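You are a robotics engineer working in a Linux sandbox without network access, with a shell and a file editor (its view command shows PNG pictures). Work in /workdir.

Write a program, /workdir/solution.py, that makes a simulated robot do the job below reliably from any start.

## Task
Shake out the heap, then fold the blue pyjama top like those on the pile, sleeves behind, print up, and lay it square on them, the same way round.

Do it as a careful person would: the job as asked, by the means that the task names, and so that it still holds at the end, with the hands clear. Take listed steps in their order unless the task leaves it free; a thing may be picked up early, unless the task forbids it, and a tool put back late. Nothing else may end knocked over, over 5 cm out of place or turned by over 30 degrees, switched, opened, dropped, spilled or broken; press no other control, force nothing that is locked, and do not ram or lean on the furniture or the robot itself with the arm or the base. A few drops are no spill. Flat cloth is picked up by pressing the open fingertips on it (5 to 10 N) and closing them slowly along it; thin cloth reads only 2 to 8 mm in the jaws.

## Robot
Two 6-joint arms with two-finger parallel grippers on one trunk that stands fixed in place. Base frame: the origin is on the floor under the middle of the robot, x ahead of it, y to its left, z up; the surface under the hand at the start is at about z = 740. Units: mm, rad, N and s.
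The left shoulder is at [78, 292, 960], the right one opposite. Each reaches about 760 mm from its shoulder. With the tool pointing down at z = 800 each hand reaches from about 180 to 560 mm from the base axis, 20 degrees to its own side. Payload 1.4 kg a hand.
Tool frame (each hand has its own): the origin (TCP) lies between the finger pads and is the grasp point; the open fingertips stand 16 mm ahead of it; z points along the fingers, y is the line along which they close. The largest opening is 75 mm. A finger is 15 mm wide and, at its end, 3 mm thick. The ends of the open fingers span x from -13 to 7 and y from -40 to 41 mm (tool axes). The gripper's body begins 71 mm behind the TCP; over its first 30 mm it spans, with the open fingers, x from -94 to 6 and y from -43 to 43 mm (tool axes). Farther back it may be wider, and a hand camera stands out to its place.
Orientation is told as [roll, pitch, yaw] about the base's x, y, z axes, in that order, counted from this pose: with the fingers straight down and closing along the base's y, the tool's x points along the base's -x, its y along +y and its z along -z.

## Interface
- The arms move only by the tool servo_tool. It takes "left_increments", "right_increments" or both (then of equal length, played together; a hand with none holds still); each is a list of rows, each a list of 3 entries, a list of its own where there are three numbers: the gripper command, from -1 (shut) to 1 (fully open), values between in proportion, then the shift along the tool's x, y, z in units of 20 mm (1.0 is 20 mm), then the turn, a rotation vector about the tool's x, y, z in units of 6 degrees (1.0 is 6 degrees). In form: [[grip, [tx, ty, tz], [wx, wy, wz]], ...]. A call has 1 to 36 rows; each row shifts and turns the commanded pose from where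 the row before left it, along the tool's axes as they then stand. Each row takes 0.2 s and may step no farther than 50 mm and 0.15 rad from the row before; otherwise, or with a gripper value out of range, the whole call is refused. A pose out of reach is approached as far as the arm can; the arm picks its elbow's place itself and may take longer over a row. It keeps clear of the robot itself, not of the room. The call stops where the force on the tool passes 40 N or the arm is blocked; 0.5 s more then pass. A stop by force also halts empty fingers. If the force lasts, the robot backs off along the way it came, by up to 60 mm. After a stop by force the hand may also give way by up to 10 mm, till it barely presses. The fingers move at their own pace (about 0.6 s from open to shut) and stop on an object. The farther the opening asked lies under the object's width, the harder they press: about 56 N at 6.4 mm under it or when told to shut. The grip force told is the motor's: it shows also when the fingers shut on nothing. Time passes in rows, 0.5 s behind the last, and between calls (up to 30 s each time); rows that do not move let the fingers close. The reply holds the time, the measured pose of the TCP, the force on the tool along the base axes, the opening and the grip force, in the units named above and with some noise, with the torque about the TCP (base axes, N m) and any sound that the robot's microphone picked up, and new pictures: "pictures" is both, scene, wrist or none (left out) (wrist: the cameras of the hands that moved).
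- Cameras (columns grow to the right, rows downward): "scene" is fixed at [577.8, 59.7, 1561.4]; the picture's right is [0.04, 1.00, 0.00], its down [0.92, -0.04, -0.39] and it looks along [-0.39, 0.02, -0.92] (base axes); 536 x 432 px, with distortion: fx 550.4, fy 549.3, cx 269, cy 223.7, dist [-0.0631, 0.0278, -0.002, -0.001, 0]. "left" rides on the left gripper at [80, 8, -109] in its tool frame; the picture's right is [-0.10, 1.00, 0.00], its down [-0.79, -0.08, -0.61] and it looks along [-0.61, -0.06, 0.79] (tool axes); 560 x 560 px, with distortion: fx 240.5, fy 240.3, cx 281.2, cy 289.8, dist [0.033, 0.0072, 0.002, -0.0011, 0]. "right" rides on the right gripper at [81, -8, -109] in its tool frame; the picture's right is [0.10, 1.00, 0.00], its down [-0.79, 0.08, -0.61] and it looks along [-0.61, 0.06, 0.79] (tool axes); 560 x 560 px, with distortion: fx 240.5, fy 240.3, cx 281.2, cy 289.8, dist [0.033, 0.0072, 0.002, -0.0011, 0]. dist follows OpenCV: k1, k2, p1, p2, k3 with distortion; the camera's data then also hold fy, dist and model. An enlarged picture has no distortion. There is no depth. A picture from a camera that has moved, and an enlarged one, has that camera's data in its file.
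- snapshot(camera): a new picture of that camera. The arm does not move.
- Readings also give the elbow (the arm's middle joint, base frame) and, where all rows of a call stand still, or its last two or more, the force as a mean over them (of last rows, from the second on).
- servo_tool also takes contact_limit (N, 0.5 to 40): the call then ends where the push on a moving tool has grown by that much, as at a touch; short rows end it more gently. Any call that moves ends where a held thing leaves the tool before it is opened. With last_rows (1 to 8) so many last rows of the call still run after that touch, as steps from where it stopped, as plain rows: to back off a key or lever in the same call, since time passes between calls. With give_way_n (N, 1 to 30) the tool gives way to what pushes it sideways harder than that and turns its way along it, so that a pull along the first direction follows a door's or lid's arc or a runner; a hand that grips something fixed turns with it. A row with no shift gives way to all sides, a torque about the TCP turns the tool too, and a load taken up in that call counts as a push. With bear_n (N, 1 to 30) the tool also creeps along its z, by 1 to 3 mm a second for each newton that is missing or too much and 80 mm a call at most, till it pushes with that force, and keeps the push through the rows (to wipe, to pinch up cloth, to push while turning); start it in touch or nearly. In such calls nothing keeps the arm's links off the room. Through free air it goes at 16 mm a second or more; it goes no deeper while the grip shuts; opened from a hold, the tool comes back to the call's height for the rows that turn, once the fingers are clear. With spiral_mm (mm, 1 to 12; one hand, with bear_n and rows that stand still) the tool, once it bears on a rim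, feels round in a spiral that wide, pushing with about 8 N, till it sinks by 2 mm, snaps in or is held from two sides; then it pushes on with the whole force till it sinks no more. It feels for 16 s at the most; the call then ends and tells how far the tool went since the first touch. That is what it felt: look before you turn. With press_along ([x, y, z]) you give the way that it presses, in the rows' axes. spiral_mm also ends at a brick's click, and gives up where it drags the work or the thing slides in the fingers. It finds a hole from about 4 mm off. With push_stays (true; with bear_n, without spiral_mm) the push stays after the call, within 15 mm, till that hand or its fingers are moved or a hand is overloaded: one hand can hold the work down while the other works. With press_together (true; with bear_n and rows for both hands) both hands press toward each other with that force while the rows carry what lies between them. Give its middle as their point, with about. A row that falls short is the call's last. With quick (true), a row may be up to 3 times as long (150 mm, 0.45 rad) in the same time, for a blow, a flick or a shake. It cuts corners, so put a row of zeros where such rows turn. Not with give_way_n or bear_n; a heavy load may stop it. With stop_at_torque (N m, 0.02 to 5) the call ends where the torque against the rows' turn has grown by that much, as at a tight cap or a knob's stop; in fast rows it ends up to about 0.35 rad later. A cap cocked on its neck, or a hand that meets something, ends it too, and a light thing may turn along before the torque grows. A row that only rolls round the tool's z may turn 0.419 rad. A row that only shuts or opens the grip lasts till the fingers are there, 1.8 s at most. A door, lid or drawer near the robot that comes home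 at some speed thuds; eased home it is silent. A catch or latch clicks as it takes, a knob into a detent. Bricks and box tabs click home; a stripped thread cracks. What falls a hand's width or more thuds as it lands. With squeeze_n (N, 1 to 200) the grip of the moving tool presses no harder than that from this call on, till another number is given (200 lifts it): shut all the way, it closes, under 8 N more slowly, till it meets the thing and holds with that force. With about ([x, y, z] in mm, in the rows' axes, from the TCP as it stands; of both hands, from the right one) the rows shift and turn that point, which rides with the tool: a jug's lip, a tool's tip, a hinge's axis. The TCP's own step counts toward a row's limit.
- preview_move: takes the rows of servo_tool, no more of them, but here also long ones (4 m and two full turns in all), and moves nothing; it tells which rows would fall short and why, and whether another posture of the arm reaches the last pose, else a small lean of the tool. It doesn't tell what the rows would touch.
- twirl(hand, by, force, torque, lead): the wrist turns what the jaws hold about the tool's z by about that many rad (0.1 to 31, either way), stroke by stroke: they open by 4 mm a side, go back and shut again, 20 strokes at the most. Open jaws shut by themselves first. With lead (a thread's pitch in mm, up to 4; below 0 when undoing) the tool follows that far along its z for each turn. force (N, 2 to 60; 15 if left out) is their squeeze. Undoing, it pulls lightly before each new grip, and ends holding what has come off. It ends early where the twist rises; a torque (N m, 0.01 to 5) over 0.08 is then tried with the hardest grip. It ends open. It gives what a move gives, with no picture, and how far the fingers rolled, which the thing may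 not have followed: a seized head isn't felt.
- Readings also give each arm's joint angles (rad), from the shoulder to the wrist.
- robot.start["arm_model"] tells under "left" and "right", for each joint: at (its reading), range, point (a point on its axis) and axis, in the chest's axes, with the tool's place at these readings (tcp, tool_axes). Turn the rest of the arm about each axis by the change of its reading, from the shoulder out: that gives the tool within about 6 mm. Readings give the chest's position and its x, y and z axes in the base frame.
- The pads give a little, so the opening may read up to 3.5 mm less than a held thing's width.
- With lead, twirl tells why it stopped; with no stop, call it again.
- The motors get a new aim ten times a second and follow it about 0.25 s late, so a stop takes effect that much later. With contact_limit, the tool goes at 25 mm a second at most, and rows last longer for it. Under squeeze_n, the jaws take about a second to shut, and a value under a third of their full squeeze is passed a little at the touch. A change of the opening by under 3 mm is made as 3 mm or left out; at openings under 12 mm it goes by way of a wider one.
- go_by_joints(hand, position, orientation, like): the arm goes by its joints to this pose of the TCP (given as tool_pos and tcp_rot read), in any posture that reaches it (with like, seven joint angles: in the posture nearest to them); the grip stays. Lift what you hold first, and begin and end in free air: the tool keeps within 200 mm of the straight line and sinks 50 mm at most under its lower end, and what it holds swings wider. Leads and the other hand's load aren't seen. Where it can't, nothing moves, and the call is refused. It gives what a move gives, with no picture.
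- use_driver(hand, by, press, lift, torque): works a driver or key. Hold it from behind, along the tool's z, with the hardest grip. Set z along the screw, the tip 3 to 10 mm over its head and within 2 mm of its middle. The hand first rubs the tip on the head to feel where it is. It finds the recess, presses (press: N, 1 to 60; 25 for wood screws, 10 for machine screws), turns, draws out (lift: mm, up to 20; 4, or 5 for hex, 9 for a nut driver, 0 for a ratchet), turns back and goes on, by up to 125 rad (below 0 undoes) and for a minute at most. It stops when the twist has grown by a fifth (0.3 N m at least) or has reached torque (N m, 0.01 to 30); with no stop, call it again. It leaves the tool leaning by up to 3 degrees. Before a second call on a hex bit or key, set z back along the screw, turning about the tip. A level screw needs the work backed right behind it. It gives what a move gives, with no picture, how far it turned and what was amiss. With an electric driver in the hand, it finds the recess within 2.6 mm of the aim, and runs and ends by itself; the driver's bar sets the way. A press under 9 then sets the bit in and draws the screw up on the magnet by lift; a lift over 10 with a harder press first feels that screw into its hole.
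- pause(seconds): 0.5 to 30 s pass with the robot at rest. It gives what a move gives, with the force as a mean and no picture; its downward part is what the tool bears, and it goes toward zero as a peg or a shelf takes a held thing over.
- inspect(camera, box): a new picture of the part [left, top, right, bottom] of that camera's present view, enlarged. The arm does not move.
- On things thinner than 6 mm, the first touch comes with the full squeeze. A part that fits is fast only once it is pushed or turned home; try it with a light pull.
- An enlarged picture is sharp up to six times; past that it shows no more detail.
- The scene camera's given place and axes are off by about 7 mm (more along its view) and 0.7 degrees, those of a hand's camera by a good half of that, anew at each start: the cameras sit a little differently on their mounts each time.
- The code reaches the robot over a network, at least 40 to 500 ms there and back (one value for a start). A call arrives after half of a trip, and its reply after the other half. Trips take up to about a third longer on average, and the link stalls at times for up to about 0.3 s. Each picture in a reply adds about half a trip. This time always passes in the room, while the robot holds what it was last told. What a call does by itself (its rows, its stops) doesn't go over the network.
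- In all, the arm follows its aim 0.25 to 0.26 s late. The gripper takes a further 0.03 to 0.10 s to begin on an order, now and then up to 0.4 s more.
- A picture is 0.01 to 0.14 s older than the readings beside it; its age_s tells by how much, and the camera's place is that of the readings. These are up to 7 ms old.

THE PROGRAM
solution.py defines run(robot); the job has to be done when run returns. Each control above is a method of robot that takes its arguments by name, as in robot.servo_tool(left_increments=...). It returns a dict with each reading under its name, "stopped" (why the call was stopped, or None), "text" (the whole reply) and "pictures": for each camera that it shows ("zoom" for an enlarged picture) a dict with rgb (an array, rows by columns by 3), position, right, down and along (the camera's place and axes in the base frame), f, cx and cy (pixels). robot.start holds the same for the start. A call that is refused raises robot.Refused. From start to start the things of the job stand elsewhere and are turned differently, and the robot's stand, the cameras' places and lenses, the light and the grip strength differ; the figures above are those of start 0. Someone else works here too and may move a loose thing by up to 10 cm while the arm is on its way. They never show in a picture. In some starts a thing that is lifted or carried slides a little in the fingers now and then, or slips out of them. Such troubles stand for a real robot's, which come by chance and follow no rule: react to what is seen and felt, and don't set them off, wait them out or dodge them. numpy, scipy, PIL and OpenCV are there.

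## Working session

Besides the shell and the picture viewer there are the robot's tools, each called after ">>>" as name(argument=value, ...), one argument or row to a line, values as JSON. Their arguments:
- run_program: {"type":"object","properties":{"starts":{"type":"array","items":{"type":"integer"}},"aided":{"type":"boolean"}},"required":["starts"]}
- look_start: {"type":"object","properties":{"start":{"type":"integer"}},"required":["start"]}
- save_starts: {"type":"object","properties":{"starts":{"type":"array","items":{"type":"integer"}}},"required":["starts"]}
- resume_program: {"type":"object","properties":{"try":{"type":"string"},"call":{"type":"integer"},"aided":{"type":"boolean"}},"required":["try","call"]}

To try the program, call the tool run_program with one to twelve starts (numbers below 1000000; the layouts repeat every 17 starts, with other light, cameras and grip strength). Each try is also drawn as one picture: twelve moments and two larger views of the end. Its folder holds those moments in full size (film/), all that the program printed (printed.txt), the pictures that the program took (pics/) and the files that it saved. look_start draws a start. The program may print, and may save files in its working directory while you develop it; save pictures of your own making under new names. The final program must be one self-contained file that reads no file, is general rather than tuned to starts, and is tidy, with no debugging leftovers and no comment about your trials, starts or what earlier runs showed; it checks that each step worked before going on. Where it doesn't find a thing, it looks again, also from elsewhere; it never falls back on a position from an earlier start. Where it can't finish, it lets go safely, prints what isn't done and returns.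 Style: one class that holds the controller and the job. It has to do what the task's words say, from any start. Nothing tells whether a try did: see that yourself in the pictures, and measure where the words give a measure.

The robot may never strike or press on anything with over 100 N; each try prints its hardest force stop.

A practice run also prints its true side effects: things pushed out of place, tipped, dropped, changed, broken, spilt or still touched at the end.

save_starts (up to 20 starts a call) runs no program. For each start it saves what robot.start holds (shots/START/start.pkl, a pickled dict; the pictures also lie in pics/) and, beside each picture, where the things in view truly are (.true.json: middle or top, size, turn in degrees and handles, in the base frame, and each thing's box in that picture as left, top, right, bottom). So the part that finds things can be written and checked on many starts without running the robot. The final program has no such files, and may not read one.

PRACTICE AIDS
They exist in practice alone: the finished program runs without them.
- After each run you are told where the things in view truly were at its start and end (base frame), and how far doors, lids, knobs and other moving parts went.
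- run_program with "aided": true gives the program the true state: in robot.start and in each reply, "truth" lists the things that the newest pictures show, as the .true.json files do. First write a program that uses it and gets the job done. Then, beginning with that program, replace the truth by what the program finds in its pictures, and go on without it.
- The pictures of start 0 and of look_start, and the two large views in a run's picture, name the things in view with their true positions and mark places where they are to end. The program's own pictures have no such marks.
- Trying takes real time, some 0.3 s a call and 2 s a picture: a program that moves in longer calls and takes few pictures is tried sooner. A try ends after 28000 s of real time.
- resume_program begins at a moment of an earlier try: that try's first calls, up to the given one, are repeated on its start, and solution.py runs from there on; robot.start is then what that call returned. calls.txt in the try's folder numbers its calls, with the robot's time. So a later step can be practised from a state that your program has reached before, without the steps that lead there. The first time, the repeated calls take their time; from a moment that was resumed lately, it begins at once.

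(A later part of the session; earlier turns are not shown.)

```bash
cd /workdir && cat dev/f_room.py dev/g_pile.py
```

```text
    # ------------------------------------------------------------------ room

    def survey(self):
        """Calibrates the cameras, and finds the heap, the pile and the table; gives the heap's outline."""
        views = [self.view_of(hand, self.reply["pictures"][hand]) for hand in HANDS]
        for left, right in SURVEY:
            self.travel({"left": radial_pose("left", *left), "right": radial_pose("right", *right)}, pictures="wrist")
            views += [self.view_of(hand, self.reply["pictures"][hand]) for hand in HANDS]
        self.calibrate(views)
        views = [self.locate(view) for view in views]
        self.home = self.pile = self.see_pile(Frame(next(self.search(views, "upper", PILE_Z, ["right"])), 0))
        outline = self.find_top(views[2:])
        self.find_table(views, np.array([self.home.origin, self.cells_of(outline).mean(axis=0)]))
        return outline

    def search(self, views, name, z, hands):
        """Gives the middles of a mask's patches within reach of hands: first those in views, then looking round."""
        grid = Frame((0, 0), 0, (-400, 900), (-1150, 1000), 5.0)
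        near = np.any([np.linalg.norm(grid.points(z) - ARM_BASE[hand], axis=2) < 850 for hand in hands], axis=0)
        for left, right in ((0, -95), (45, -50), (-30, 0), (None, None)):
            for patch in self.patches(views, grid, [z], name):
                if 6000 < patch.sum() * grid.cell ** 2 < 160000 and near[patch].mean() > 0.7:
                    yield grid.cells(patch).mean(axis=0)
            if left is not None:
                views = self.pictures_from({"left": radial_pose("left", 240, left, 1130, 18),
                                            "right": radial_pose("right", 240, right, 1130, 12)})
        raise Unfinished("the %s is not to be seen" % ("blue top" if name == "top" else "pile"))

    def find_top(self, views, z=TABLE_Z + 4):
        """The outline of the blue top; looks again until the views show all of it."""
        for back in (260, 340, 180):
            grid = Frame(next(self.search(views, "top", z, HANDS)), 0)
            mask = self.silhouette(views, grid, z)
            seen = np.any([self.on_grid(view, grid, z)[0] for view in views], axis=0)
            if mask.any() and seen[ndimage.binary_dilation(mask, iterations=3)].mean() > 0.995:
                break
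            views = self.look(grid.origin, back)
        return Outline(grid, mask, z, views)

    @staticmethod
    def cells_of(outline):
        return outline.grid.xy(*outline.grid.cells(outline.mask).T)

    def pile_in(self, view, frame, covered):
        """The pile's frame (toward the collars) near a guessed one, or None if a view doesn't show enough of it."""
        name, heights, half = (("pile", (TABLE_Z + 10, PILE_Z + 18), (110, 92)) if covered else
                               ("upper", (PILE_Z - 12, PILE_Z - 2), (104, 85)))
        for shift, twist in ((120, 44 if covered else 90), (20, 16)):
            score, frame = self.match(view, name, heights, box_pattern(half), frame, shift, twist)
        grid = frame.grid((-100, 100), (-80, 80))
        moon = grid.cells(self.on_grid(view, grid, heights[1], "moon")[1])
        self.note("pile score", round(float(score), 2), len(moon))
        if score < 0.55 or len(moon) < 100:
            return None
        frame = frame.moved(0, 0, 180 * (moon[:, 0].mean() > 0))
        return Frame(frame.origin, wrap(frame.heading))

    def see_pile(self, guess, covered=False, hand="right"):
        """The pile's frame, seen from above; looks again, and then round the table, if it isn't near a guess."""
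        view = self.look_down(guess.origin, hand)
        others = self.search([view], "top" if covered else "upper", PILE_Z, [hand])
        while not (found := self.pile_in(view, guess, covered)):
            guess = Frame(next(others), guess.heading)
            view = self.look_down(guess.origin, hand)
        return found

    def find_table(self, views, things):
        """Finds the table's edges as the nearest sharp lines along the room's axes beyond things that lie on it."""
        ends = []
        for view in views:
            rays = np.stack(view["lines"][:2], axis=1) @ view["rotation"].T
            rays = rays[(rays[..., 2] < -0.2).all(axis=1) & (view["lines"][2] > 30)]
            points = view["position"] - rays / rays[..., 2:] * (view["position"][2] - TABLE_Z)
            shares = np.linspace(0.1, 0.9, 9)[:, None]
            u, v = self.project(view, points[:, :1] * shares + points[:, 1:] * (1 - shares))
            step = cv2.morphologyEx(cv2.GaussianBlur(view["rgb"].mean(axis=2), (0, 0), 1), cv2.MORPH_GRADIENT, np.ones((5, 5)))
            ends.append(points[np.median(ndimage.map_coordinates(step, [v, u], order=1), axis=1) > 0.05, :, :2])
        ends = np.concatenate(ends)
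        ends = ends[np.linalg.norm(ends[:, :, None] - things, axis=3).max(axis=1).min(axis=1) > 260]
        self.table = []
        for heading in self.room_yaw + np.arange(4) * 90:
            outward, along = Frame((0, 0), heading).st(ends).transpose(2, 1, 0)
            inside = Frame((0, 0), heading).st(things)
            keep = (np.ptp(outward, axis=0) < 0.05 * np.ptp(along, axis=0)) & (outward[0] > inside[:, 0].max() + 90)
            lengths = np.ptp(np.clip(along, inside[:, 1].min() - 130, inside[:, 1].max() + 130), axis=0)[keep]
            offsets = outward.mean(axis=0)[keep]
            edges = offsets[(np.abs(offsets[:, None] - offsets) < 12) @ lengths > 250]
            self.table.append((unit(heading), np.median(edges[edges < edges.min() + 20]) if len(edges) else inside[:, 0].max() + 150))

    def on_table(self, xy):
        """How far points lie inside the table's edges."""
        return np.min([edge - xy @ outward for outward, edge in self.table], axis=0)

    def off_walls(self, xy):
        """How far points lie from the table's edges that face away from the robot; a wall may stand there."""
        return np.min([edge - xy @ outward for outward, edge in self.table if edge > 0], axis=0)

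    @staticmethod
    def off_pile(xy, origin, heading):
        """How far points lie outside a pile at a place."""
        along, across = ((np.abs(((xy - origin) * unit(heading + turned)).sum(axis=-1))) for turned in (0, 90))
        return np.maximum(along - PILE_HALF[0], across - PILE_HALF[1])

    def places(self, usual, most_twist, cloth, reaches, avoid=None):
        """Places near the usual one (x, y, heading) for a step, best first: costs, origins, headings and cloth points.

        cloth lists points (s, t) on both sides, with the most that each may overhang the table; they stay off the pile
        to avoid. reaches gives, for each hand, points (s, t) with their easy and utmost distance from its base, and
        their easy and least distance from the box to keep out of.
        """
        x, y, twist = np.mgrid[-144:205:12, -384:385:12, -30:31:5].reshape(3, -1)
        origins = np.c_[x, y] + usual[:2]
        headings = usual[2] + twist + np.mean([azimuth(hand, origins) - azimuth(hand, usual[:2]) for hand in HANDS], axis=0)

        def placed(s, t):
            return origins + s[..., None] * unit(headings) + t[..., None] * unit(headings + 90)

        s, t, overhang = np.array([(s, side * t, overhang) for s, t, overhang in cloth for side in (1, -1)]).T[..., None]
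        cloth = placed(s, t)
        costs = (np.hypot(x, y) / 100) ** 2 + (twist / 12) ** 2 + hardship(twist, 0, most_twist)
        costs += hardship(self.on_table(cloth), np.maximum(35 - overhang, 10), -overhang).sum(axis=0)
        if avoid:
            costs += hardship(self.off_pile(cloth, avoid.origin, avoid.heading), 45, 10).sum(axis=0)
        for hand, points in reaches.items():
            s, t, *limits = np.array(points).T[..., None]
            costs += (hardship(np.linalg.norm(placed(s, t) - ARM_BASE[hand][:2], axis=2), *limits[:2])
                      + hardship(off_box(placed(s, t), KEEP_OUT), *limits[2:])).sum(axis=0)
        best = np.argsort(costs)[:2000]
        return costs[best], origins[best], headings[best], cloth[:, best]

    def plan_layout(self):
        """Chooses where the top is spread, where it is folded in half, and where the pile takes it."""
        reaches = {hand: [(160, side * 250, 710, 750, 30, 0), (-155, side * 250, 640, 660, 60, 15), (120, side * 135, 630, 660, 30, 0),
                          (215, side * 135, 735, 765, 30, 0), (-188, side * 135, 640, 660, 45, 5)]
                   for hand, side in zip(HANDS, (1, -1))}
        cloth = [(-190, 155, 40), (-110, 215, 80), (0, 150, -15), (70, 200, 70), (125, 150, 0), (200, 55, 30)]
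        _, origins, headings, _ = self.places((500, -10, 0), 60, cloth, reaches, self.home)
        self.spread_at = Frame(origins[0], headings[0]).moved(-500, 0)
        reaches = {"left": [(-104, 140, 630, 660, 45, 10), (176, 140, 730, 765, 60, 30), (-92, -86, 590, 640, 80, 30)],
                   "right": [(-104, -140, 630, 660, 90, 20), (176, -140, 730, 765, 60, 30), (68, -86, 545, 610, 80, 30)]}
        cloth = [(-114, 160, 80), (-50, 190, 100), (10, 200, 100), (60, 160, 60), (90, 110, 10), (114, 55, 10), (114, 0, 10), (-105, 90, 10)]
        costs, origins, headings, cloth = self.places((530, 126, -55), 35, cloth, reaches, self.home)
        reaches = {"left": [(-80, -80, 630, 740, 90, 30), (-80, 140, 750, 800, 30, 0)],
                   "right": [(75, -80, 620, 650, 75, 30), (0, 0, 550, 600, 110, 70)]}
        pile_costs, piles, pile_headings, _ = self.places((480, -210, -60), 15, [(*PILE_HALF, 40), (*-PILE_HALF, 40)], reaches)
        pile_costs = pile_costs + 0.7 * self.push_costs((480, -210, -60))(np.c_[piles, pile_headings][None])[0]
        clear = [self.off_pile(points[:, None], piles, pile_headings).min(axis=0) for points in cloth[4:14].transpose(1, 0, 2)]
        costs = costs[:, None] + pile_costs + hardship(np.array(clear, np.float32), 45, 5)
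        half, pile = np.unravel_index(costs.argmin(), costs.shape)
        self.halve_at = Frame(origins[half], headings[half]).moved(-114, 0)
        self.pile_at = Frame(piles[pile], pile_headings[pile])
        self.note("costs", round(costs.min()), half, pile)

    # ------------------------------------------------------------------ pile

    def draw_pile(self, pile, goal):
        """Presses the right hand's open fingertips on the pile and slides it round the arm's base toward a frame."""
        base = ARM_BASE["right"][:2]
        first, last = pile.origin - base, goal.origin - base
        swing = wrap(bearing(last) - bearing(first))
        grip = pile.st(pile.origin - np.clip(np.linalg.norm(first) - 520, 0, 85) * unit(bearing(first)))
        twist = swing + np.clip(wrap(goal.heading - pile.heading - swing), -125, 125) * (0.6 if np.linalg.norm(first) > 650 else 1)
        # The pile turns along only while it slides, so a short way goes by a detour.
        way, detour = [], np.clip(40 + 1.5 * abs(twist) - np.linalg.norm(last - first) / 2, 0, 70)
        for share in np.linspace(0, 1, int(np.linalg.norm(last - first) / 70 + abs(twist) / 40 + detour / 30) + 2):
            radius = np.linalg.norm(first) * (1 - share) + np.linalg.norm(last) * share
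            radius += (max(radius - detour, 370) - radius) * np.sin(np.pi * share)
            frame = Frame(base + radius * unit(bearing(first) + swing * share), pile.heading + twist * share)
            heading = bearing(first) + (swing - twist) * (0.1 if np.linalg.norm(first) > 650 else 0.3) + twist * share
            cost, poses = self.arranged({"right": at_height(frame.xy(*grip), PILE_Z)}, {"right": attitude(heading, 0)},
                                        {"right": way[-1][1] if way else attitude(heading, 20)}, twist=3, level=0.02)
            if np.isinf(cost):
                break
            way.append(poses["right"])
        if len(way) < 2:
            raise Unfinished("the pile is out of reach")
        self.opening["right"] = 75.0
        if not self.travel({"right": raised(way[0], 50)}):
            return
        self.move({"right": raised(way[0], 5)}, step=25, settle=1)
        lag = np.clip(self.pose("right")[0][2] - way[0][0][2] - 5, -8, 8)
        self.move({"right": raised(way[0], -36 - lag)}, step=15, settle=1)
        start, sunk = self.pose("right")[0], self.aim("right")[0][2] - way[0][0][2]
        if self.move({"right": [raised(pose, sunk) for pose in way[1:]]}, step=22, settle=1):
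            short = (way[-1][0] - way[0][0]) - (self.pose("right")[0] - start)
            self.move({"right": (self.aim("right")[0] + at_height(short, 0), way[-1][1])}, step=22, settle=1)
        position, rotation = self.pose("right")
        self.move({"right": [(at_height(position, self.aim("right")[0][2]), rotation), (position + UP * 70, rotation)]}, step=30)

    def fetch_pile(self):
        """Slides the pile to where both hands reach it."""
        self.park("left")
        seen = self.see_pile(self.pile)
        self.home, self.pile, self.pile_away = seen if self.pile is self.home else self.home, seen, True
        for leeway in (1.0, 1.0, 1.0, 1.3, 1.6):
            self.draw_pile(self.pile, self.pile_at)
            self.pile = self.see_pile(self.pile_at)
            off, turned = self.pile_at.offset_of(self.pile)
            if off < 40 * leeway and turned < 20 * leeway:
                return
        raise Unfinished("the pile does not come within reach of both hands")

    def pushes(self, states, kinds):
        """For piles (x, y, heading) and pushes on a side (offsets along it, slants, lengths): the piles after them,
        the fingertips' first and last places, the mean bearings into the side, and what they cost each hand.
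        """
        side, offset, slant, length = (part.ravel() for part in np.meshgrid(np.arange(4), *kinds))
        normal = states[0, 2] + 90 * side
        depth, half = PILE_HALF[side % 2] - 1, PILE_HALF[1 - side % 2]
        along, turned = offset * half, np.zeros(len(side))
        first = states[:, None, :2] - depth[:, None] * unit(normal) + along[:, None] * unit(normal + 90)
        last = first + length[:, None] * unit(normal + slant)
        # The pile swings out ahead of the fingertips against the table's friction, and they slip a little along its side.
        for _ in range(12):
            inward, sideways = unit(slant - turned).T * length / 12
            swing = -(along * inward + depth * sideways * PUSH_GRIP) / (PILE_GYRATION ** 2 + along ** 2 + depth ** 2 * PUSH_GRIP)
            along, turned = along + (1 - PUSH_GRIP) * (sideways + swing * depth), turned + np.degrees(swing)
        middle = last + depth[:, None] * unit(normal + turned) - along[:, None] * unit(normal + turned + 90)
        fits = (np.abs(slant - turned) < 36) & (np.abs(turned) < 42) & (np.abs(along) < 0.8 * half)
        fits = fits & (self.on_table(middle) > np.minimum(75, self.on_table(states[:, None, :2]) + 1))
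        fits = {hand: fits.copy() for hand in HANDS}
        for hand, point in itertools.product(HANDS, (first - 40 * unit(normal), last)):
            radial = point - ARM_BASE[hand][:2]
            radius = np.linalg.norm(radial, axis=2)
            outward = (radial * unit(normal)).sum(axis=2) / radius
            fits[hand] &= (radius < np.minimum(588 + 135 * outward, 650)) & (radius > 220 + 30 * outward)
            fits[hand] &= (off_box(point - 30 * unit(normal), KEEP_OUT) > 12) & (self.on_table(point) > 10)
            for back in (0, 120):
                fits[hand] &= self.off_walls(point - back * unit(normal) + 45 * radial / radius[..., None]) > 55
        efforts = {hand: np.where(fits[hand], PUSH_EFFORT[hand], np.float32("inf")) for hand in HANDS}
        return np.dstack([middle, states[:, 2:] + turned]), first, last, normal + turned / 2, efforts

    def misplacement(self, states):
        """How bad it is to leave piles (x, y, heading) as they lie, in pushes."""
        off = np.linalg.norm(states[..., :2] - self.home.origin, axis=-1)
        return np.minimum((off / 12) ** 2 + (wrap(states[..., 2] - self.home.heading) / 8) ** 2, 60)

    def push_costs(self, near):
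        """A function that tells for piles (x, y, heading) near one about how many pushes it takes to bring them home."""
        home = np.array([*self.home.origin, self.home.heading])
        here = np.array([*near[:2], home[2] + wrap(near[2] - home[2])])
        cell, border = np.array([20.0, 20.0, 7.5]), np.array([8, 8, 5])
        low = np.floor(np.minimum(here - home, 0) / cell) - border
        shape = (np.ceil(np.maximum(here - home, 0) / cell) + border - low + 1).astype(int)
        states = home + (np.moveaxis(np.indices(shape), 0, -1) + low) * cell

        def indices(states):
            return np.moveaxis(np.dstack([states[..., :2] - home[:2], wrap(states[..., 2] - home[2])]) / cell - low, -1, 0)

        targets = []
        for layer in states.transpose(2, 0, 1, 3):
            outcomes, *_, efforts = self.pushes(layer.reshape(-1, 3), ([-0.65, -0.35, 0, 0.35, 0.65], [-18, 0, 18], [40, 90, 160]))
            cells = np.ravel_multi_index(indices(outcomes).round().astype(int), shape, mode="clip").astype(np.int32)
            targets.append((cells, np.minimum(*efforts.values())))
        staying = costs = self.misplacement(states)
        for _ in range(12):
            likely = ndimage.gaussian_filter(costs, (0.55, 0.55, 0.75), mode="constant", cval=60.0)
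            moving = np.stack([(effort + likely.ravel()[cells]).min(axis=1) for cells, effort in targets], axis=1)
            costs = np.minimum(staying, moving.reshape(shape))
        return lambda states: np.minimum(self.misplacement(states) + 0.5,
                                         ndimage.map_coordinates(likely, indices(states), order=1, cval=60.0))

    def push_way(self, hand, first, last, normal):
        """Poses for a push with the shut fingers, whose front stands nearly upright, or None."""
        poses, count = [], int(np.linalg.norm(last - first) / 32) + 2
        spin = azimuth(hand, first) - normal
        first, last = np.array([first, last]) + PUSH_SHORT * unit(azimuth(hand, (first + last) / 2))
        for point in [first - 40 * unit(normal), first - 20 * unit(normal), *np.linspace(first, last, count)]:
            wish = attitude(normal, PUSH_LEAN + (FINGER_SLANTS @ unit(spin)).max(), spin)
            cost, found = self.arranged({hand: at_height(point, PUSH_Z)}, {hand: wish},
                                        {hand: poses[-1][1] if poses else wish}, twist=30, lean=8, rises=(0,) if poses else (0, 90))
            pose = found[hand]
            edges = np.c_[np.tan(np.radians(FINGER_SLANTS)), np.ones(4)] @ pose[1].T
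            centres = spheres(hand, pose, joints_for(hand, pose))[:, :2]
            if (np.isinf(cost) or (edges[:, :2] @ unit(normal) / edges[:, 2]).max() > 0.06
                    or (self.off_walls(centres) - SPHERE_RADIUS).min() < -12
                    or poses and np.linalg.norm(to_rotvec(poses[-1][1].T @ pose[1])) > 0.3):
                return None
            poses.append(pose)
            spin = bearing(pose[1][:, 1]) - 90 - normal
        return poses

    def push_pile(self, hand, way):
        """Moves the shut fingertips along a way just over the table, each joint led by what its friction holds back."""
        if hand == "left":
            self.park("right")
        self.opening[hand] = 0.0
        before = joints_for(hand, raised(way[0], 90))
        done = self.travel({hand: raised(way[0], 90)})
        legs = [pose for start, end in zip(way, way[1:])
                for pose in self.between(hand, start, end, max(round(np.linalg.norm(end[0] - start[0]) / PUSH_LEG), 1), False)]
        lead, lag, heights = np.zeros(6), np.zeros(3), []
        for index, pose in enumerate(way[:1] + legs + way[-1:]):
            joints = joints_for(hand, pose)
            lead, before = np.clip(lead + 6 * (joints - before), -JOINT_LAG, JOINT_LAG), joints
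            position, rotation = pose_for(hand, joints + PUSH_LEAD * lead - JOINT_SAG)
            if not (done and self.play(self.rows_through({hand: [(position - lag, rotation)]}, 24))):
                break
            off = self.pose(hand)[0] - pose[0]
            # What friction holds back on the way down is let go as soon as the hand moves sideways.
            gain = 1.0 if off[2] < 0 else PUSH_GAIN if index else 0.0
            lag = np.clip(lag + off * (0.3, 0.3, gain), -16, (16, 16, 11))
            heights.append(round(off[2]))
        self.note("heights", heights)
        self.last_push = [tips_of(way[0]), tips_of(way[2]), tips_of(way[-1]), tips_of(self.pose(hand)), way[-1][1]]
        position, rotation = self.pose(hand)
        self.move({hand: [(position + (way[0][0] - way[2][0]) * 0.6 + UP * rise, rotation) for rise in (15, 100)]}, step=30)
        self.opening[hand] = 75.0
        if hand == "left":
            self.park("left")

    def next_push(self, pile, futile):
        """The best push for the pile, as a hand, its way and the frame that it leads to; None if none is worth it.

        futile lists the places where pushes began that led nowhere.
        """
        state = np.array([[*pile.origin, pile.heading]])
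        staying = self.misplacement(state)[0]
        outcomes, firsts, lasts, normals, efforts = self.pushes(
            state, (np.linspace(-0.65, 0.65, 11), np.linspace(-20, 20, 9), [20, 30] * int(staying < 15) + [40, 60, 90, 125, 160]))
        fresh = np.all([np.linalg.norm(firsts[0] - point, axis=1) > 45 for point in futile], axis=0)
        values, choices = np.where(fresh, self.pushes_home(outcomes)[0], np.inf), []
        for hand in HANDS:
            own = values + efforts[hand][0]
            best = own.reshape(44, -1).argmin(axis=1) + np.arange(0, len(own), len(own) // 44)
            choices += [(own[index], hand, index) for index in best if own[index] < staying]
        for _, hand, index in sorted(choices):
            if way := self.push_way(hand, firsts[0, index], lasts[0, index], normals[index]):
                return hand, way, Frame(outcomes[0, index], outcomes[0, index, 2])
        return None

    def return_pile(self, covered):
        """Pushes the pile back to where it lay."""
        self.park("left")
        self.pushes_home = self.push_costs([*self.pile.origin, self.pile.heading])
        # A top that overhangs the pile makes it seem shifted, by as much wherever it lies.
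        seen, futile = self.see_pile(self.pile, covered), []
        seeming = np.clip([*seen.st(self.pile.origin), wrap(self.pile.heading - seen.heading)], (-20, -20, -5), (20, 20, 5))
        self.pile = seen.moved(*seeming)
        for _ in range(20):
            self.note("pile at", self.pile.origin, round(self.pile.heading), "off", self.home.st(self.pile.origin), round(wrap(self.pile.heading - self.home.heading)))
            push = self.next_push(self.pile, futile)
            if push is None:
                break
            hand, way, expected = push
            self.note("push to", hand, expected.origin, round(expected.heading))
            self.push_pile(hand, way)
            before, self.pile = self.pile, self.see_pile(expected, covered).moved(*seeming)
            futile = futile + [tips_of(way[2])[:2]] if np.dot(before.offset_of(self.pile), (1, 2)) < 12 else []
        self.pile_away = False
        off, turned = self.home.offset_of(self.pile)
        if off > 40 or turned > 24:
            raise Unfinished("the pile is %d mm and %d degrees from where it lay" % (off, turned))
```

```bash
cd /workdir && cat dev/z_dev.py dev/exp16.py
```

```text
import os, time, pickle
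np.set_printoptions(precision=1, suppress=True, linewidth=200, legacy='1.25')
KNOWN = ['t', 'chest position', 'chest axes', 'stops so far'] + [h + '_' + k for h in HANDS for k in ('tool_pos', 'tcp_rot', 'ft_force', 'moment', 'finger_gap', 'gripper_force', 'joint angles', 'elbow', 'mean force')]
class Dev(TopFolder):
    def __init__(s, robot):
        s.logf = open('log.txt', 'w'); s.t0 = time.time(); s.nd = 0; s.seen = {}; s.track = []
        s.N = int(os.getcwd().split('start')[-1].split('_')[0])
        super().__init__(robot)
    def log(s, *a):
        s.logf.write(' '.join(str(x) for x in a) + '\n'); s.logf.flush()
    note = log
    def play(s, paths, **kw):
        ok = super().play(paths, **kw); L = s.reply
        for t in L.get('truth', []): s.seen[next((k for k in ('blue', 'orange', 'green') if k in t['name']), 'x')] = t
        if len(next(iter(paths.values()))) <= 36:
            s.log('t %.1f real %d' % (L['t'], time.time() - s.t0), [l for l in L['text'].split('\n') if l.split(':')[0] not in KNOWN and 'joints allow' not in l] or '',
              *['| %s %s e%s F%s g%s' % (h[0], np.round(p[-1][0]).astype(int), np.round(s.pose(h)[0] - p[-1][0]).astype(int), np.round(L[h+'_ft_force']).astype(int), L[h+'_finger_gap']) for h, p in paths.items()])
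        return ok
    def dump(s, name, views, F, **extra):
        s.nd += 1; views = [dict({k: x for k, x in v.items() if k != 'masks'}, rgb=v['rgb'].astype(np.float16)) for v in views]
        state = {k: (('F', v.origin, v.heading) if isinstance(v, Frame) else v) for k, v in s.__dict__.items() if k not in ('robot', 'logf', 'reply', 'views', 'down') and not callable(v)}
        pickle.dump(dict(state=state, views=views, truth=dict(s.seen), frame=(F.origin, F.heading), **extra), open('%02d_%s.pkl' % (s.nd, name), 'wb'))
    def true(s, key='orange'):
        t = s.seen.get(key); return t and Frame(t['centre'], t['yaw'] + 90)
    def shake_out(s, *a, **k):
        r = super().shake_out(*a, **k); s.dump('flap', r.views, s.spread_at); return r
    def see_top(s, guess, at, z):
        O, F = super().see_top(guess, at, z); s.dump('flat' if at > 150 else 'hem', O.views, F or guess); t = s.seen.get('blue')
        if t and F: s.log('TRUE neck', F.st(np.array(t['neck'])).round(), 'own', F.st(np.array(t['own_corners'])).round().astype(int).tolist(), 'top', t['top_z'])
        return O, F
    def cuffs(s, O, *a):
        r = super().cuffs(O, *a); s.dump('cuffs', O.views, Frame(r.mean(0), 0).moved(-210, 0), ends=r); s.log('cuffs', r.round().tolist()); return r
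    def look_down(s, *a, **k):
        s.down = super().look_down(*a, **k); return s.down
    def see_pile(s, near, covered=False, hand='right'):
        try: Q = super().see_pile(near, covered, hand)
        except Unfinished: s.dump('pile', [s.down] if hasattr(s, 'down') else [], near.moved(114.5, 0, 180)); raise
        T, G = s.true(), s.true('green'); s.dump('push' if covered else 'pile', [s.down], (T or Q).moved(114.5, 0, 180))
        if T and G: s.log('PILE', hand, 'true', T.origin, T.heading, 'seen', T.st(Q.origin), round(wrap(Q.heading - T.heading)), 'green', T.st(G.origin), G.heading - T.heading)
        if covered: s.score('score')
        if T and G: s.track.append((getattr(s, 'last_push', None), np.r_[T.origin, T.heading], np.r_[G.origin, G.heading], np.r_[Q.origin, Q.heading])); s.last_push = None; pickle.dump(s.track, open('track.pkl', 'wb'))
        return Q
    def score(s, tag):
        t, Q = s.seen.get('blue'), s.true()
        if t and Q: s.log(tag, 'corners', Q.st(np.array(t['corners'])).round().astype(int).tolist(), 'neck', Q.st(np.array(t['neck'])).round(), 'top', t['top_z'], 'own', Q.st(np.array(t['own_corners'])).round().astype(int).tolist())
    def inspect_result(s):
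        r = super().inspect_result(); s.dump('end', [s.down], s.pile.moved(114.5, 0, 180)); s.score('SCORE'); return r
    def plan_layout(s):
        super().plan_layout(); s.log('LAYOUT', *[(F.origin.round(), round(F.heading)) for F in (s.home, s.spread_at.moved(500, 0), s.halve_at.moved(114, 0), s.pile_at)], [int(t[1]) for t in s.table])
def run(robot):
    s = Exp(robot); V = VAR.get(s.N, {}); s.log(s.N, V); globals().update(V)
    try: s.work()
    except Exception as e:
        import traceback; s.log('EXC', repr(e)[:200], [(f.name, f.lineno) for f in traceback.extract_tb(e.__traceback__)])
PUSH = True
class Exp(Dev):
    def return_pile(s, covered):
        if PUSH or not covered: super().return_pile(covered)
    def lay_on_pile(s, *a):
        super().lay_on_pile(*a)
        s.play({h: [s.aim(h) + (0.0,)] for h in HANDS}, pictures='both'); s.score('LAY')
        s.dump('lay', [s.close_view(h) for h in HANDS], s.pile.moved(114.5, 0, 180), tips={h: tips_of(s.pose(h)) for h in HANDS})
VAR = {}
```

```bash
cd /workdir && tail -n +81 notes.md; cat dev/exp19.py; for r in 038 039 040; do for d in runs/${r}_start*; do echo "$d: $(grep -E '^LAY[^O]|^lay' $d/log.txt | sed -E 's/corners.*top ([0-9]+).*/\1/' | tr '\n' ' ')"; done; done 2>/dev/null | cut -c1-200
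```

```text
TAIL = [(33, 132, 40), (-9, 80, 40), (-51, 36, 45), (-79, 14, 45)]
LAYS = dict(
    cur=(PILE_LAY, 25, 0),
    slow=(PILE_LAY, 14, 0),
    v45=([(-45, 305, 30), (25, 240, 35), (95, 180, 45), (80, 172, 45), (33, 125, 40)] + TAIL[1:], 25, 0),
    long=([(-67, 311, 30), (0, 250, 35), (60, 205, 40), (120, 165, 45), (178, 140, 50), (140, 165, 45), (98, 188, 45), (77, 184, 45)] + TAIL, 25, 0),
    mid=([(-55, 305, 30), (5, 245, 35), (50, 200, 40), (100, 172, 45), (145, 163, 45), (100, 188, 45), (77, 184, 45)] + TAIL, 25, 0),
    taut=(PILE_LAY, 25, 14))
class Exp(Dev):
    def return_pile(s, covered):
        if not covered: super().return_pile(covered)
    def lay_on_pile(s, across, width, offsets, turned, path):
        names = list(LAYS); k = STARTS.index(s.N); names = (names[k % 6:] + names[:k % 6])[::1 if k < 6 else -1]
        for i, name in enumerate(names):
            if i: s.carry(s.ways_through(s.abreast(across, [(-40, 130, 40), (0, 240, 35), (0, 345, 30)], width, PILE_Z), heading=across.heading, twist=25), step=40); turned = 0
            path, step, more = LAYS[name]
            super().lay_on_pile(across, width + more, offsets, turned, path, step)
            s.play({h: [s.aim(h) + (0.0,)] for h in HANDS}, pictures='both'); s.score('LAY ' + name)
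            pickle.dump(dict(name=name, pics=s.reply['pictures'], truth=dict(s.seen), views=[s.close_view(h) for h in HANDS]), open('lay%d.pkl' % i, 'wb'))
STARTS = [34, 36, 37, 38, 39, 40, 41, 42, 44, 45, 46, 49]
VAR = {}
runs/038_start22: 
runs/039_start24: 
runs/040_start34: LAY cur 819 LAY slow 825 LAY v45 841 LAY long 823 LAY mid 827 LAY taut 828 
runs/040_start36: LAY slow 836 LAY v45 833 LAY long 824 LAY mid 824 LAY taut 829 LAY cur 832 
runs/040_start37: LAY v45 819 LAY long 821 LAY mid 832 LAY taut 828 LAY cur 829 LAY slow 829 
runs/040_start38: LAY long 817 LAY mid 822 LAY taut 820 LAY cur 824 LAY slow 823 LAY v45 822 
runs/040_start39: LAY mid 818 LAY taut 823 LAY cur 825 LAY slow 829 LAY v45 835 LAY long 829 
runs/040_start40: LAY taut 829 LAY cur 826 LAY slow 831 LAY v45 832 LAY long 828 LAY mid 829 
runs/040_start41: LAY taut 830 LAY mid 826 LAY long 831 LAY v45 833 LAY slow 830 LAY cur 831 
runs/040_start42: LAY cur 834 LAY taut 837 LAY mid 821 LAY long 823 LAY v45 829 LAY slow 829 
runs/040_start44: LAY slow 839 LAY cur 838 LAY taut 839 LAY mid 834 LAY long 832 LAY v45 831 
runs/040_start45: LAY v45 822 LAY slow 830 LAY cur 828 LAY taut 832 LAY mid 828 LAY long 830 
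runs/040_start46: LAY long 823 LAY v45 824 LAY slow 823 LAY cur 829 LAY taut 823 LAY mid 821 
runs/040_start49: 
```

```bash
cd /workdir && for d in runs/043_start*; do echo "== $d"; grep -E 'LAYOUT|FLAT|HALF|width|shift' $d/log.txt | tail -9 | grep -vE 'hem width|FLAT' | cut -c1-130 | tr '\n' ';'; echo; done
```

```text
== runs/043_start51
shift left [1. 5.] [9.5 3.2] 0.98;shift right [ 0. -3.] [-9.5 -2.2] 0.97;mid width 271 288 282;HALF L 212 skew 0.8 packet [  -4. -202.] [214. 189.] body -4.0;HALF L 211 skew 0.7 packet [  -4. -199.] [212. 189.] body -4.0;shift left [-5. -1.] [10.   9.3] 0.97;shift right [-2. -3.] [-10.9  -8. ] 0.99;line width 154 157;
== runs/043_start52
shift left [-2. -2.] [10.5  2. ] 0.98;shift right [ 2. -5.] [-9.5 -6. ] 1.0;mid width 257 274 272;HALF L 216 skew -1.2 packet [   2. -117.] [217. 207.] body 3.0;HALF L 215 skew -1.5 packet [   4. -117.] [216. 206.] body 4.0;shift left [ 0. -2.] [6.3 4.7] 0.98;shift right [-1. -8.] [-4.2 -7.2] 0.99;line width 162 157;
== runs/043_start53
shift left [2. 1.] [-1.4  0.4] 0.98;shift right [-5. -4.] [ 1.4 -2.4] 0.99;mid width 264 273 271;HALF L 221 skew -0.8 packet [  -4. -214.] [223. 181.] body -4.0;HALF L 222 skew -0.7 packet [  -4. -212.] [224. 183.] body -4.0;shift left [-5. -3.] [-0.3  0.1] 0.98;shift right [-2. -4.] [ 0.8 -1. ] 1.0;line width 167 157;
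== runs/043_start54
shift left [ 0. 17.] [0.1 9.9] 0.99;shift right [-1. -5.] [ 0.3 -3.3] 0.99;mid width 242 270 267;HALF L 202 skew 6.8 packet [  -2. -225.] [205. 149.] body -2.0;HALF L 203 skew 7.3 packet [  -3. -227.] [206. 148.] body -3.0;shift left [-10.   9.] [1.4 7.4] 0.95;shift right [  2. -19.] [-0.4 -9.1] 0.96;line width 170 163;
== runs/043_start55
shift left [-1.  4.] [-2.8  2.9] 0.97;shift right [  1. -10.] [ 2.6 -6.6] 0.98;mid width 273 295 291;HALF L 213 skew 1.0 packet [  -1. -204.] [215. 226.] body -1.0;HALF L 213 skew 0.8 packet [  -1. -204.] [214. 225.] body -1.0;shift left [-5.  8.] [-2.1  5.3] 0.98;shift right [ 5. -6.] [ 0.8 -3.3] 0.99;line width 175 170;
== runs/043_start56
shift left [ 0. 16.] [-5.  11.2] 0.99;shift right [5. 5.] [5.5 3.1] 0.98;mid width 263 278 275;HALF L 207 skew 2.7 packet [  -3. -207.] [209. 221.] body -3.0;HALF L 205 skew 2.7 packet [   1. -202.] [207. 219.] body 1.0;shift left [-10.  10.] [-6.6  5.4] 0.98;shift right [  9. -10.] [ 5.1 -2.9] 0.98;line width 174 170;
== runs/043_start58
shift left [-2.  2.] [1.8 1.1] 0.98;shift right [1. 0.] [-1.7  0.2] 0.98;mid width 278 292 289;HALF L 217 skew 0.4 packet [   4. -201.] [218. 194.] body 4.0;HALF L 217 skew 0.4 packet [   2. -200.] [218. 196.] body 2.0;shift left [-3.  3.] [-2.8  1.2] 0.97;shift right [ 2. -5.] [ 2.5 -0.8] 1.0;line width 165 160;
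== runs/043_start59
shift left [-2.  2.] [-1.8  1.5] 0.98;shift right [-3.  0.] [ 1.9 -0.2] 0.98;mid width 277 287 283;HALF L 216 skew -0.2 packet [  -2. -205.] [217. 189.] body -2.0;HALF L 217 skew -0.1 packet [  -1. -205.] [218. 189.] body -1.0;shift left [1. 1.] [1.  0.8] 0.97;shift right [-1.  0.] [-1.3 -0.4] 1.0;line width 169 166;
== runs/043_start60
shift left [-1.  7.] [-2.3  4.9] 0.98;shift right [-6.  8.] [3.6 3.9] 0.99;mid width 272 284 280;HALF L 203 skew 1.2 packet [ -21. -207.] [205. 201.] body -21.0;HALF L 203 skew 0.1 packet [ -25. -210.] [205. 199.] body -25.0;shift left [-1.  1.] [1.8 2.4] 0.99;shift right [-3. -1.] [-3.2 -0.8] 0.98;line width 140 136;
== runs/043_start61
shift left [5. 5.] [5.7 2.8] 0.97;shift right [0. 1.] [-5.1  1.5] 1.0;mid width 268 285 282;HALF L 218 skew 0.0 packet [   4. -208.] [218. 189.] body 4.0;HALF L 215 skew -0.1 packet [   3. -204.] [216. 190.] body 3.0;shift left [-2. -2.] [6.4 4.6] 0.97;shift right [ 4. -7.] [-4.5 -7.2] 0.99;line width 173 172;
== runs/043_start65
shift left [-1.  6.] [-0.8  4.1] 0.98;shift right [-4.  2.] [1.1 1.1] 0.98;mid width 272 286 283;HALF L 208 skew 2.9 packet [   2. -201.] [210. 194.] body 2.0;HALF L 210 skew 3.4 packet [  -2. -205.] [212. 196.] body -2.0;shift left [0. 3.] [0.  1.5] 0.97;shift right [3. 0.] [-0.2 -1.2] 1.0;line width 165 160;
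== runs/043_start66
shift left [0. 8.] [15.2  5.6] 0.98;shift right [ 1. -5.] [-15.3  -3.7] 0.96;mid width 261 281 281;HALF L 213 skew -0.9 packet [  -4. -194.] [215. 166.] body -4.0;HALF L 211 skew -0.9 packet [  -2. -190.] [213. 164.] body -2.0;shift left [-4. -2.] [14.  10.9] 0.98;shift right [ -2. -11.] [-13.7 -11.4] 0.98;line width 166 164;
```

```bash
cd /workdir && ls runs/043_start51 runs/043_start51/film | head -60; sed -n '120,124p' runs/043_start51/calls.txt | cut -c1-400; grep -n -B12 -A6 'line width' runs/043_start51/log.txt | cut -c1-200; cat dev/off.py | head -50
```

```text
runs/043_start51:
01_pile.pkl
02_cuffs.pkl
03_flap.pkl
04_flat.pkl
05_hem.pkl
06_pile.pkl
07_pile.pkl
08_pile.pkl
09_hem.pkl
10_lay.pkl
11_end.pkl
12_push.pkl
13_push.pkl
14_push.pkl
15_push.pkl
16_push.pkl
17_push.pkl
calls.txt
film
film.png
log.txt
pics
printed.txt
solution.py
track.pkl

runs/043_start51/film:
00_0s.png
01_31s.png
02_53s.png
03_66s.png
04_86s.png
05_112s.png
06_138s.png
07_167s.png
08_190s.png
09_212s.png
10_249s.png
11_293s.png
120 263.8 s servo_tool
121 264.6 s servo_tool
122 265.4 s servo_tool
123 266.3 s servo_tool
124 267.2 s servo_tool
84-shift right [-2. -3.] [-10.9  -8. ] 0.99
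85-t 159.9 real 676  | l [413 170 782] e[ 2 -2  4] F[ 0 -1  2] g43.7 | r [493   9 782] e[-4 -3 -9] F[ 6  3 -1] g44.0
86-t 161.3 real 685  | l [412 171 748] e[ 4 -1 12] F[0 0 6] g43.4 | r [496  11 748] e[ 0  0 14] F[-5 -2  3] g44.0
87-t 163.6 real 704  | l [412 171 742] e[ 6 -3 16] F[-1  0 10] g3.1 | r [496  11 732] e[ 8  8 29] F[ 0 -1  6] g3.6
88-thin 3.6
89-t 165.0 real 718 ["right hand out of reach, approached as far as the arm can: row 1 (row 1: the arm can't take that pose from this posture; short by 0.0 mm and 0.052 rad)"] | r [496  11 732] e[ 9 1
90-t 165.8 real 725  | r [505  21 794] e[ -5  -4 -29] F[13  6  0] g43.7
91-t 167.0 real 737  | r [485  18 782] e[  4  -3 -19] F[8 2 2] g43.7
92-t 168.5 real 752  | r [483  21 748] e[ 8 -1 13] F[-2 -2 12] g43.7
93-t 174.5 real 808  | r [483  21 731] e[14 12 27] F[-5 -5 14] g5.0
94-t 177.5 real 833  | l [ 427  191 1097] e[ 1 -2 -4] F[ 1  1 -1] g3.1 | r [ 522   52 1093] e[-10  -7 -47] F[6 5 2] g4.8
95-t 182.1 real 863  | l [ 396 -245 1138] e[-3  5 -7] F[-3  6 -5] g3.1 | r [ 483 -391 1143] e[-13  -2 -29] F[-4  1 -4] g4.8
96:line width 154 157
97-t 189.2 real 922  | l [ 376 -228  810] e[3 0 8] F[-4 14  1] g3.1 | r [ 465 -373  810] e[  6  -2 -11] F[1 2 5] g4.8
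98-t 190.0 real 934  | l [ 376 -228  810] e[3 0 9] F[-2  8  1] g3.1 | r [ 465 -373  810] e[  6  -2 -11] F[1 3 5] g4.8
99-LAY corners [[96, -91], [108, 80], [-104, 77], [-104, -67]] neck [81. 23.] top 838.0 own [[90, 7], [101, -34], [-3, 25], [-35, -21]]
100-t 192.2 real 959  | l [ 376 -228  810] e[ 5 -1 10] F[ 1 -4  0] g25.2 | r [ 465 -373  810] e[13 -3 -6] F[1 2 5] g24.4
101-t 193.3 real 968  | l [ 354 -221  829] e[  0   3 -13] F[ 3 -9 -1] g25.2 | r [ 451 -386  834] e[ -5  -6 -29] F[ 4 -2 -2] g24.9
102-t 195.0 real 972  | l [ 342 -195  907] e[ -1   1 -11] F[ 1 -2 -3] g25.2 | r [ 474 -403  908] e[-10  -9 -26] F[-2  0 -1] g24.9
import sys, glob, pickle, time, os; sys.path.insert(0,'/workdir/dev')
from vis import grid, label, save
src=''.join(open(f).read() for f in sorted(glob.glob('/workdir/dev/[a-y]_*.py'))); exec(compile(src,'core','exec'))
np.set_printoptions(precision=1, suppress=True, linewidth=200)
def revive(path):
    d=pickle.load(open(glob.glob(path)[0],'rb')); s=TopFolder.__new__(TopFolder); s.seat_error={h:np.zeros(3) for h in HANDS}; s.__dict__.update({k:Frame(*v[1:]) if isinstance(v,tuple) and v[:1]==('F',) else v for k,v in d['state'].items()}); s.note=lambda *a:None
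    for v in d['views']: v['rgb']=v['rgb'].astype(np.float32)
    return s,d
def plane(box,res,z):
    X,Y=np.meshgrid(np.arange(box[1],box[0],-res),np.arange(box[3],box[2],-res),indexing='ij'); return np.stack([X,Y,np.full(X.shape,z)],-1).astype(float)
def mosaic(s,views,box,res,z=740):
    P=plane(box,res,z); acc=np.zeros(P.shape); W=np.zeros(P.shape[:2])
    for v in views:
        u,w=s.project(v,P); im=cv2.remap(v['rgb'],u,w,cv2.INTER_LINEAR)*190
        ok=cv2.erode(((v['rgb'].max(-1)>0.36)|(v['rgb'].max(-1)>1.5*v['rgb'].min(-1)+0.02)).astype(np.uint8),np.ones((5,5)))
        ok=cv2.remap(ok,u,w,cv2.INTER_NEAREST)*1e9/np.linalg.norm(P-v['position'],axis=-1)**3
        acc+=im*ok[...,None]; W+=ok
    return (acc/np.maximum(W,1e-6)[...,None]).clip(0,255).astype(np.uint8)

def u8(v): return (v['rgb']*190).clip(0,255).astype(np.uint8)
def top(s,v,box,res,z=742): return cv2.remap(u8(v),*s.project(v,plane(box,res,z)),cv2.INTER_LINEAR)
def px(p,box,res): return (int(round((box[3]-p[1])/res)),int(round((box[1]-p[0])/res)))
```

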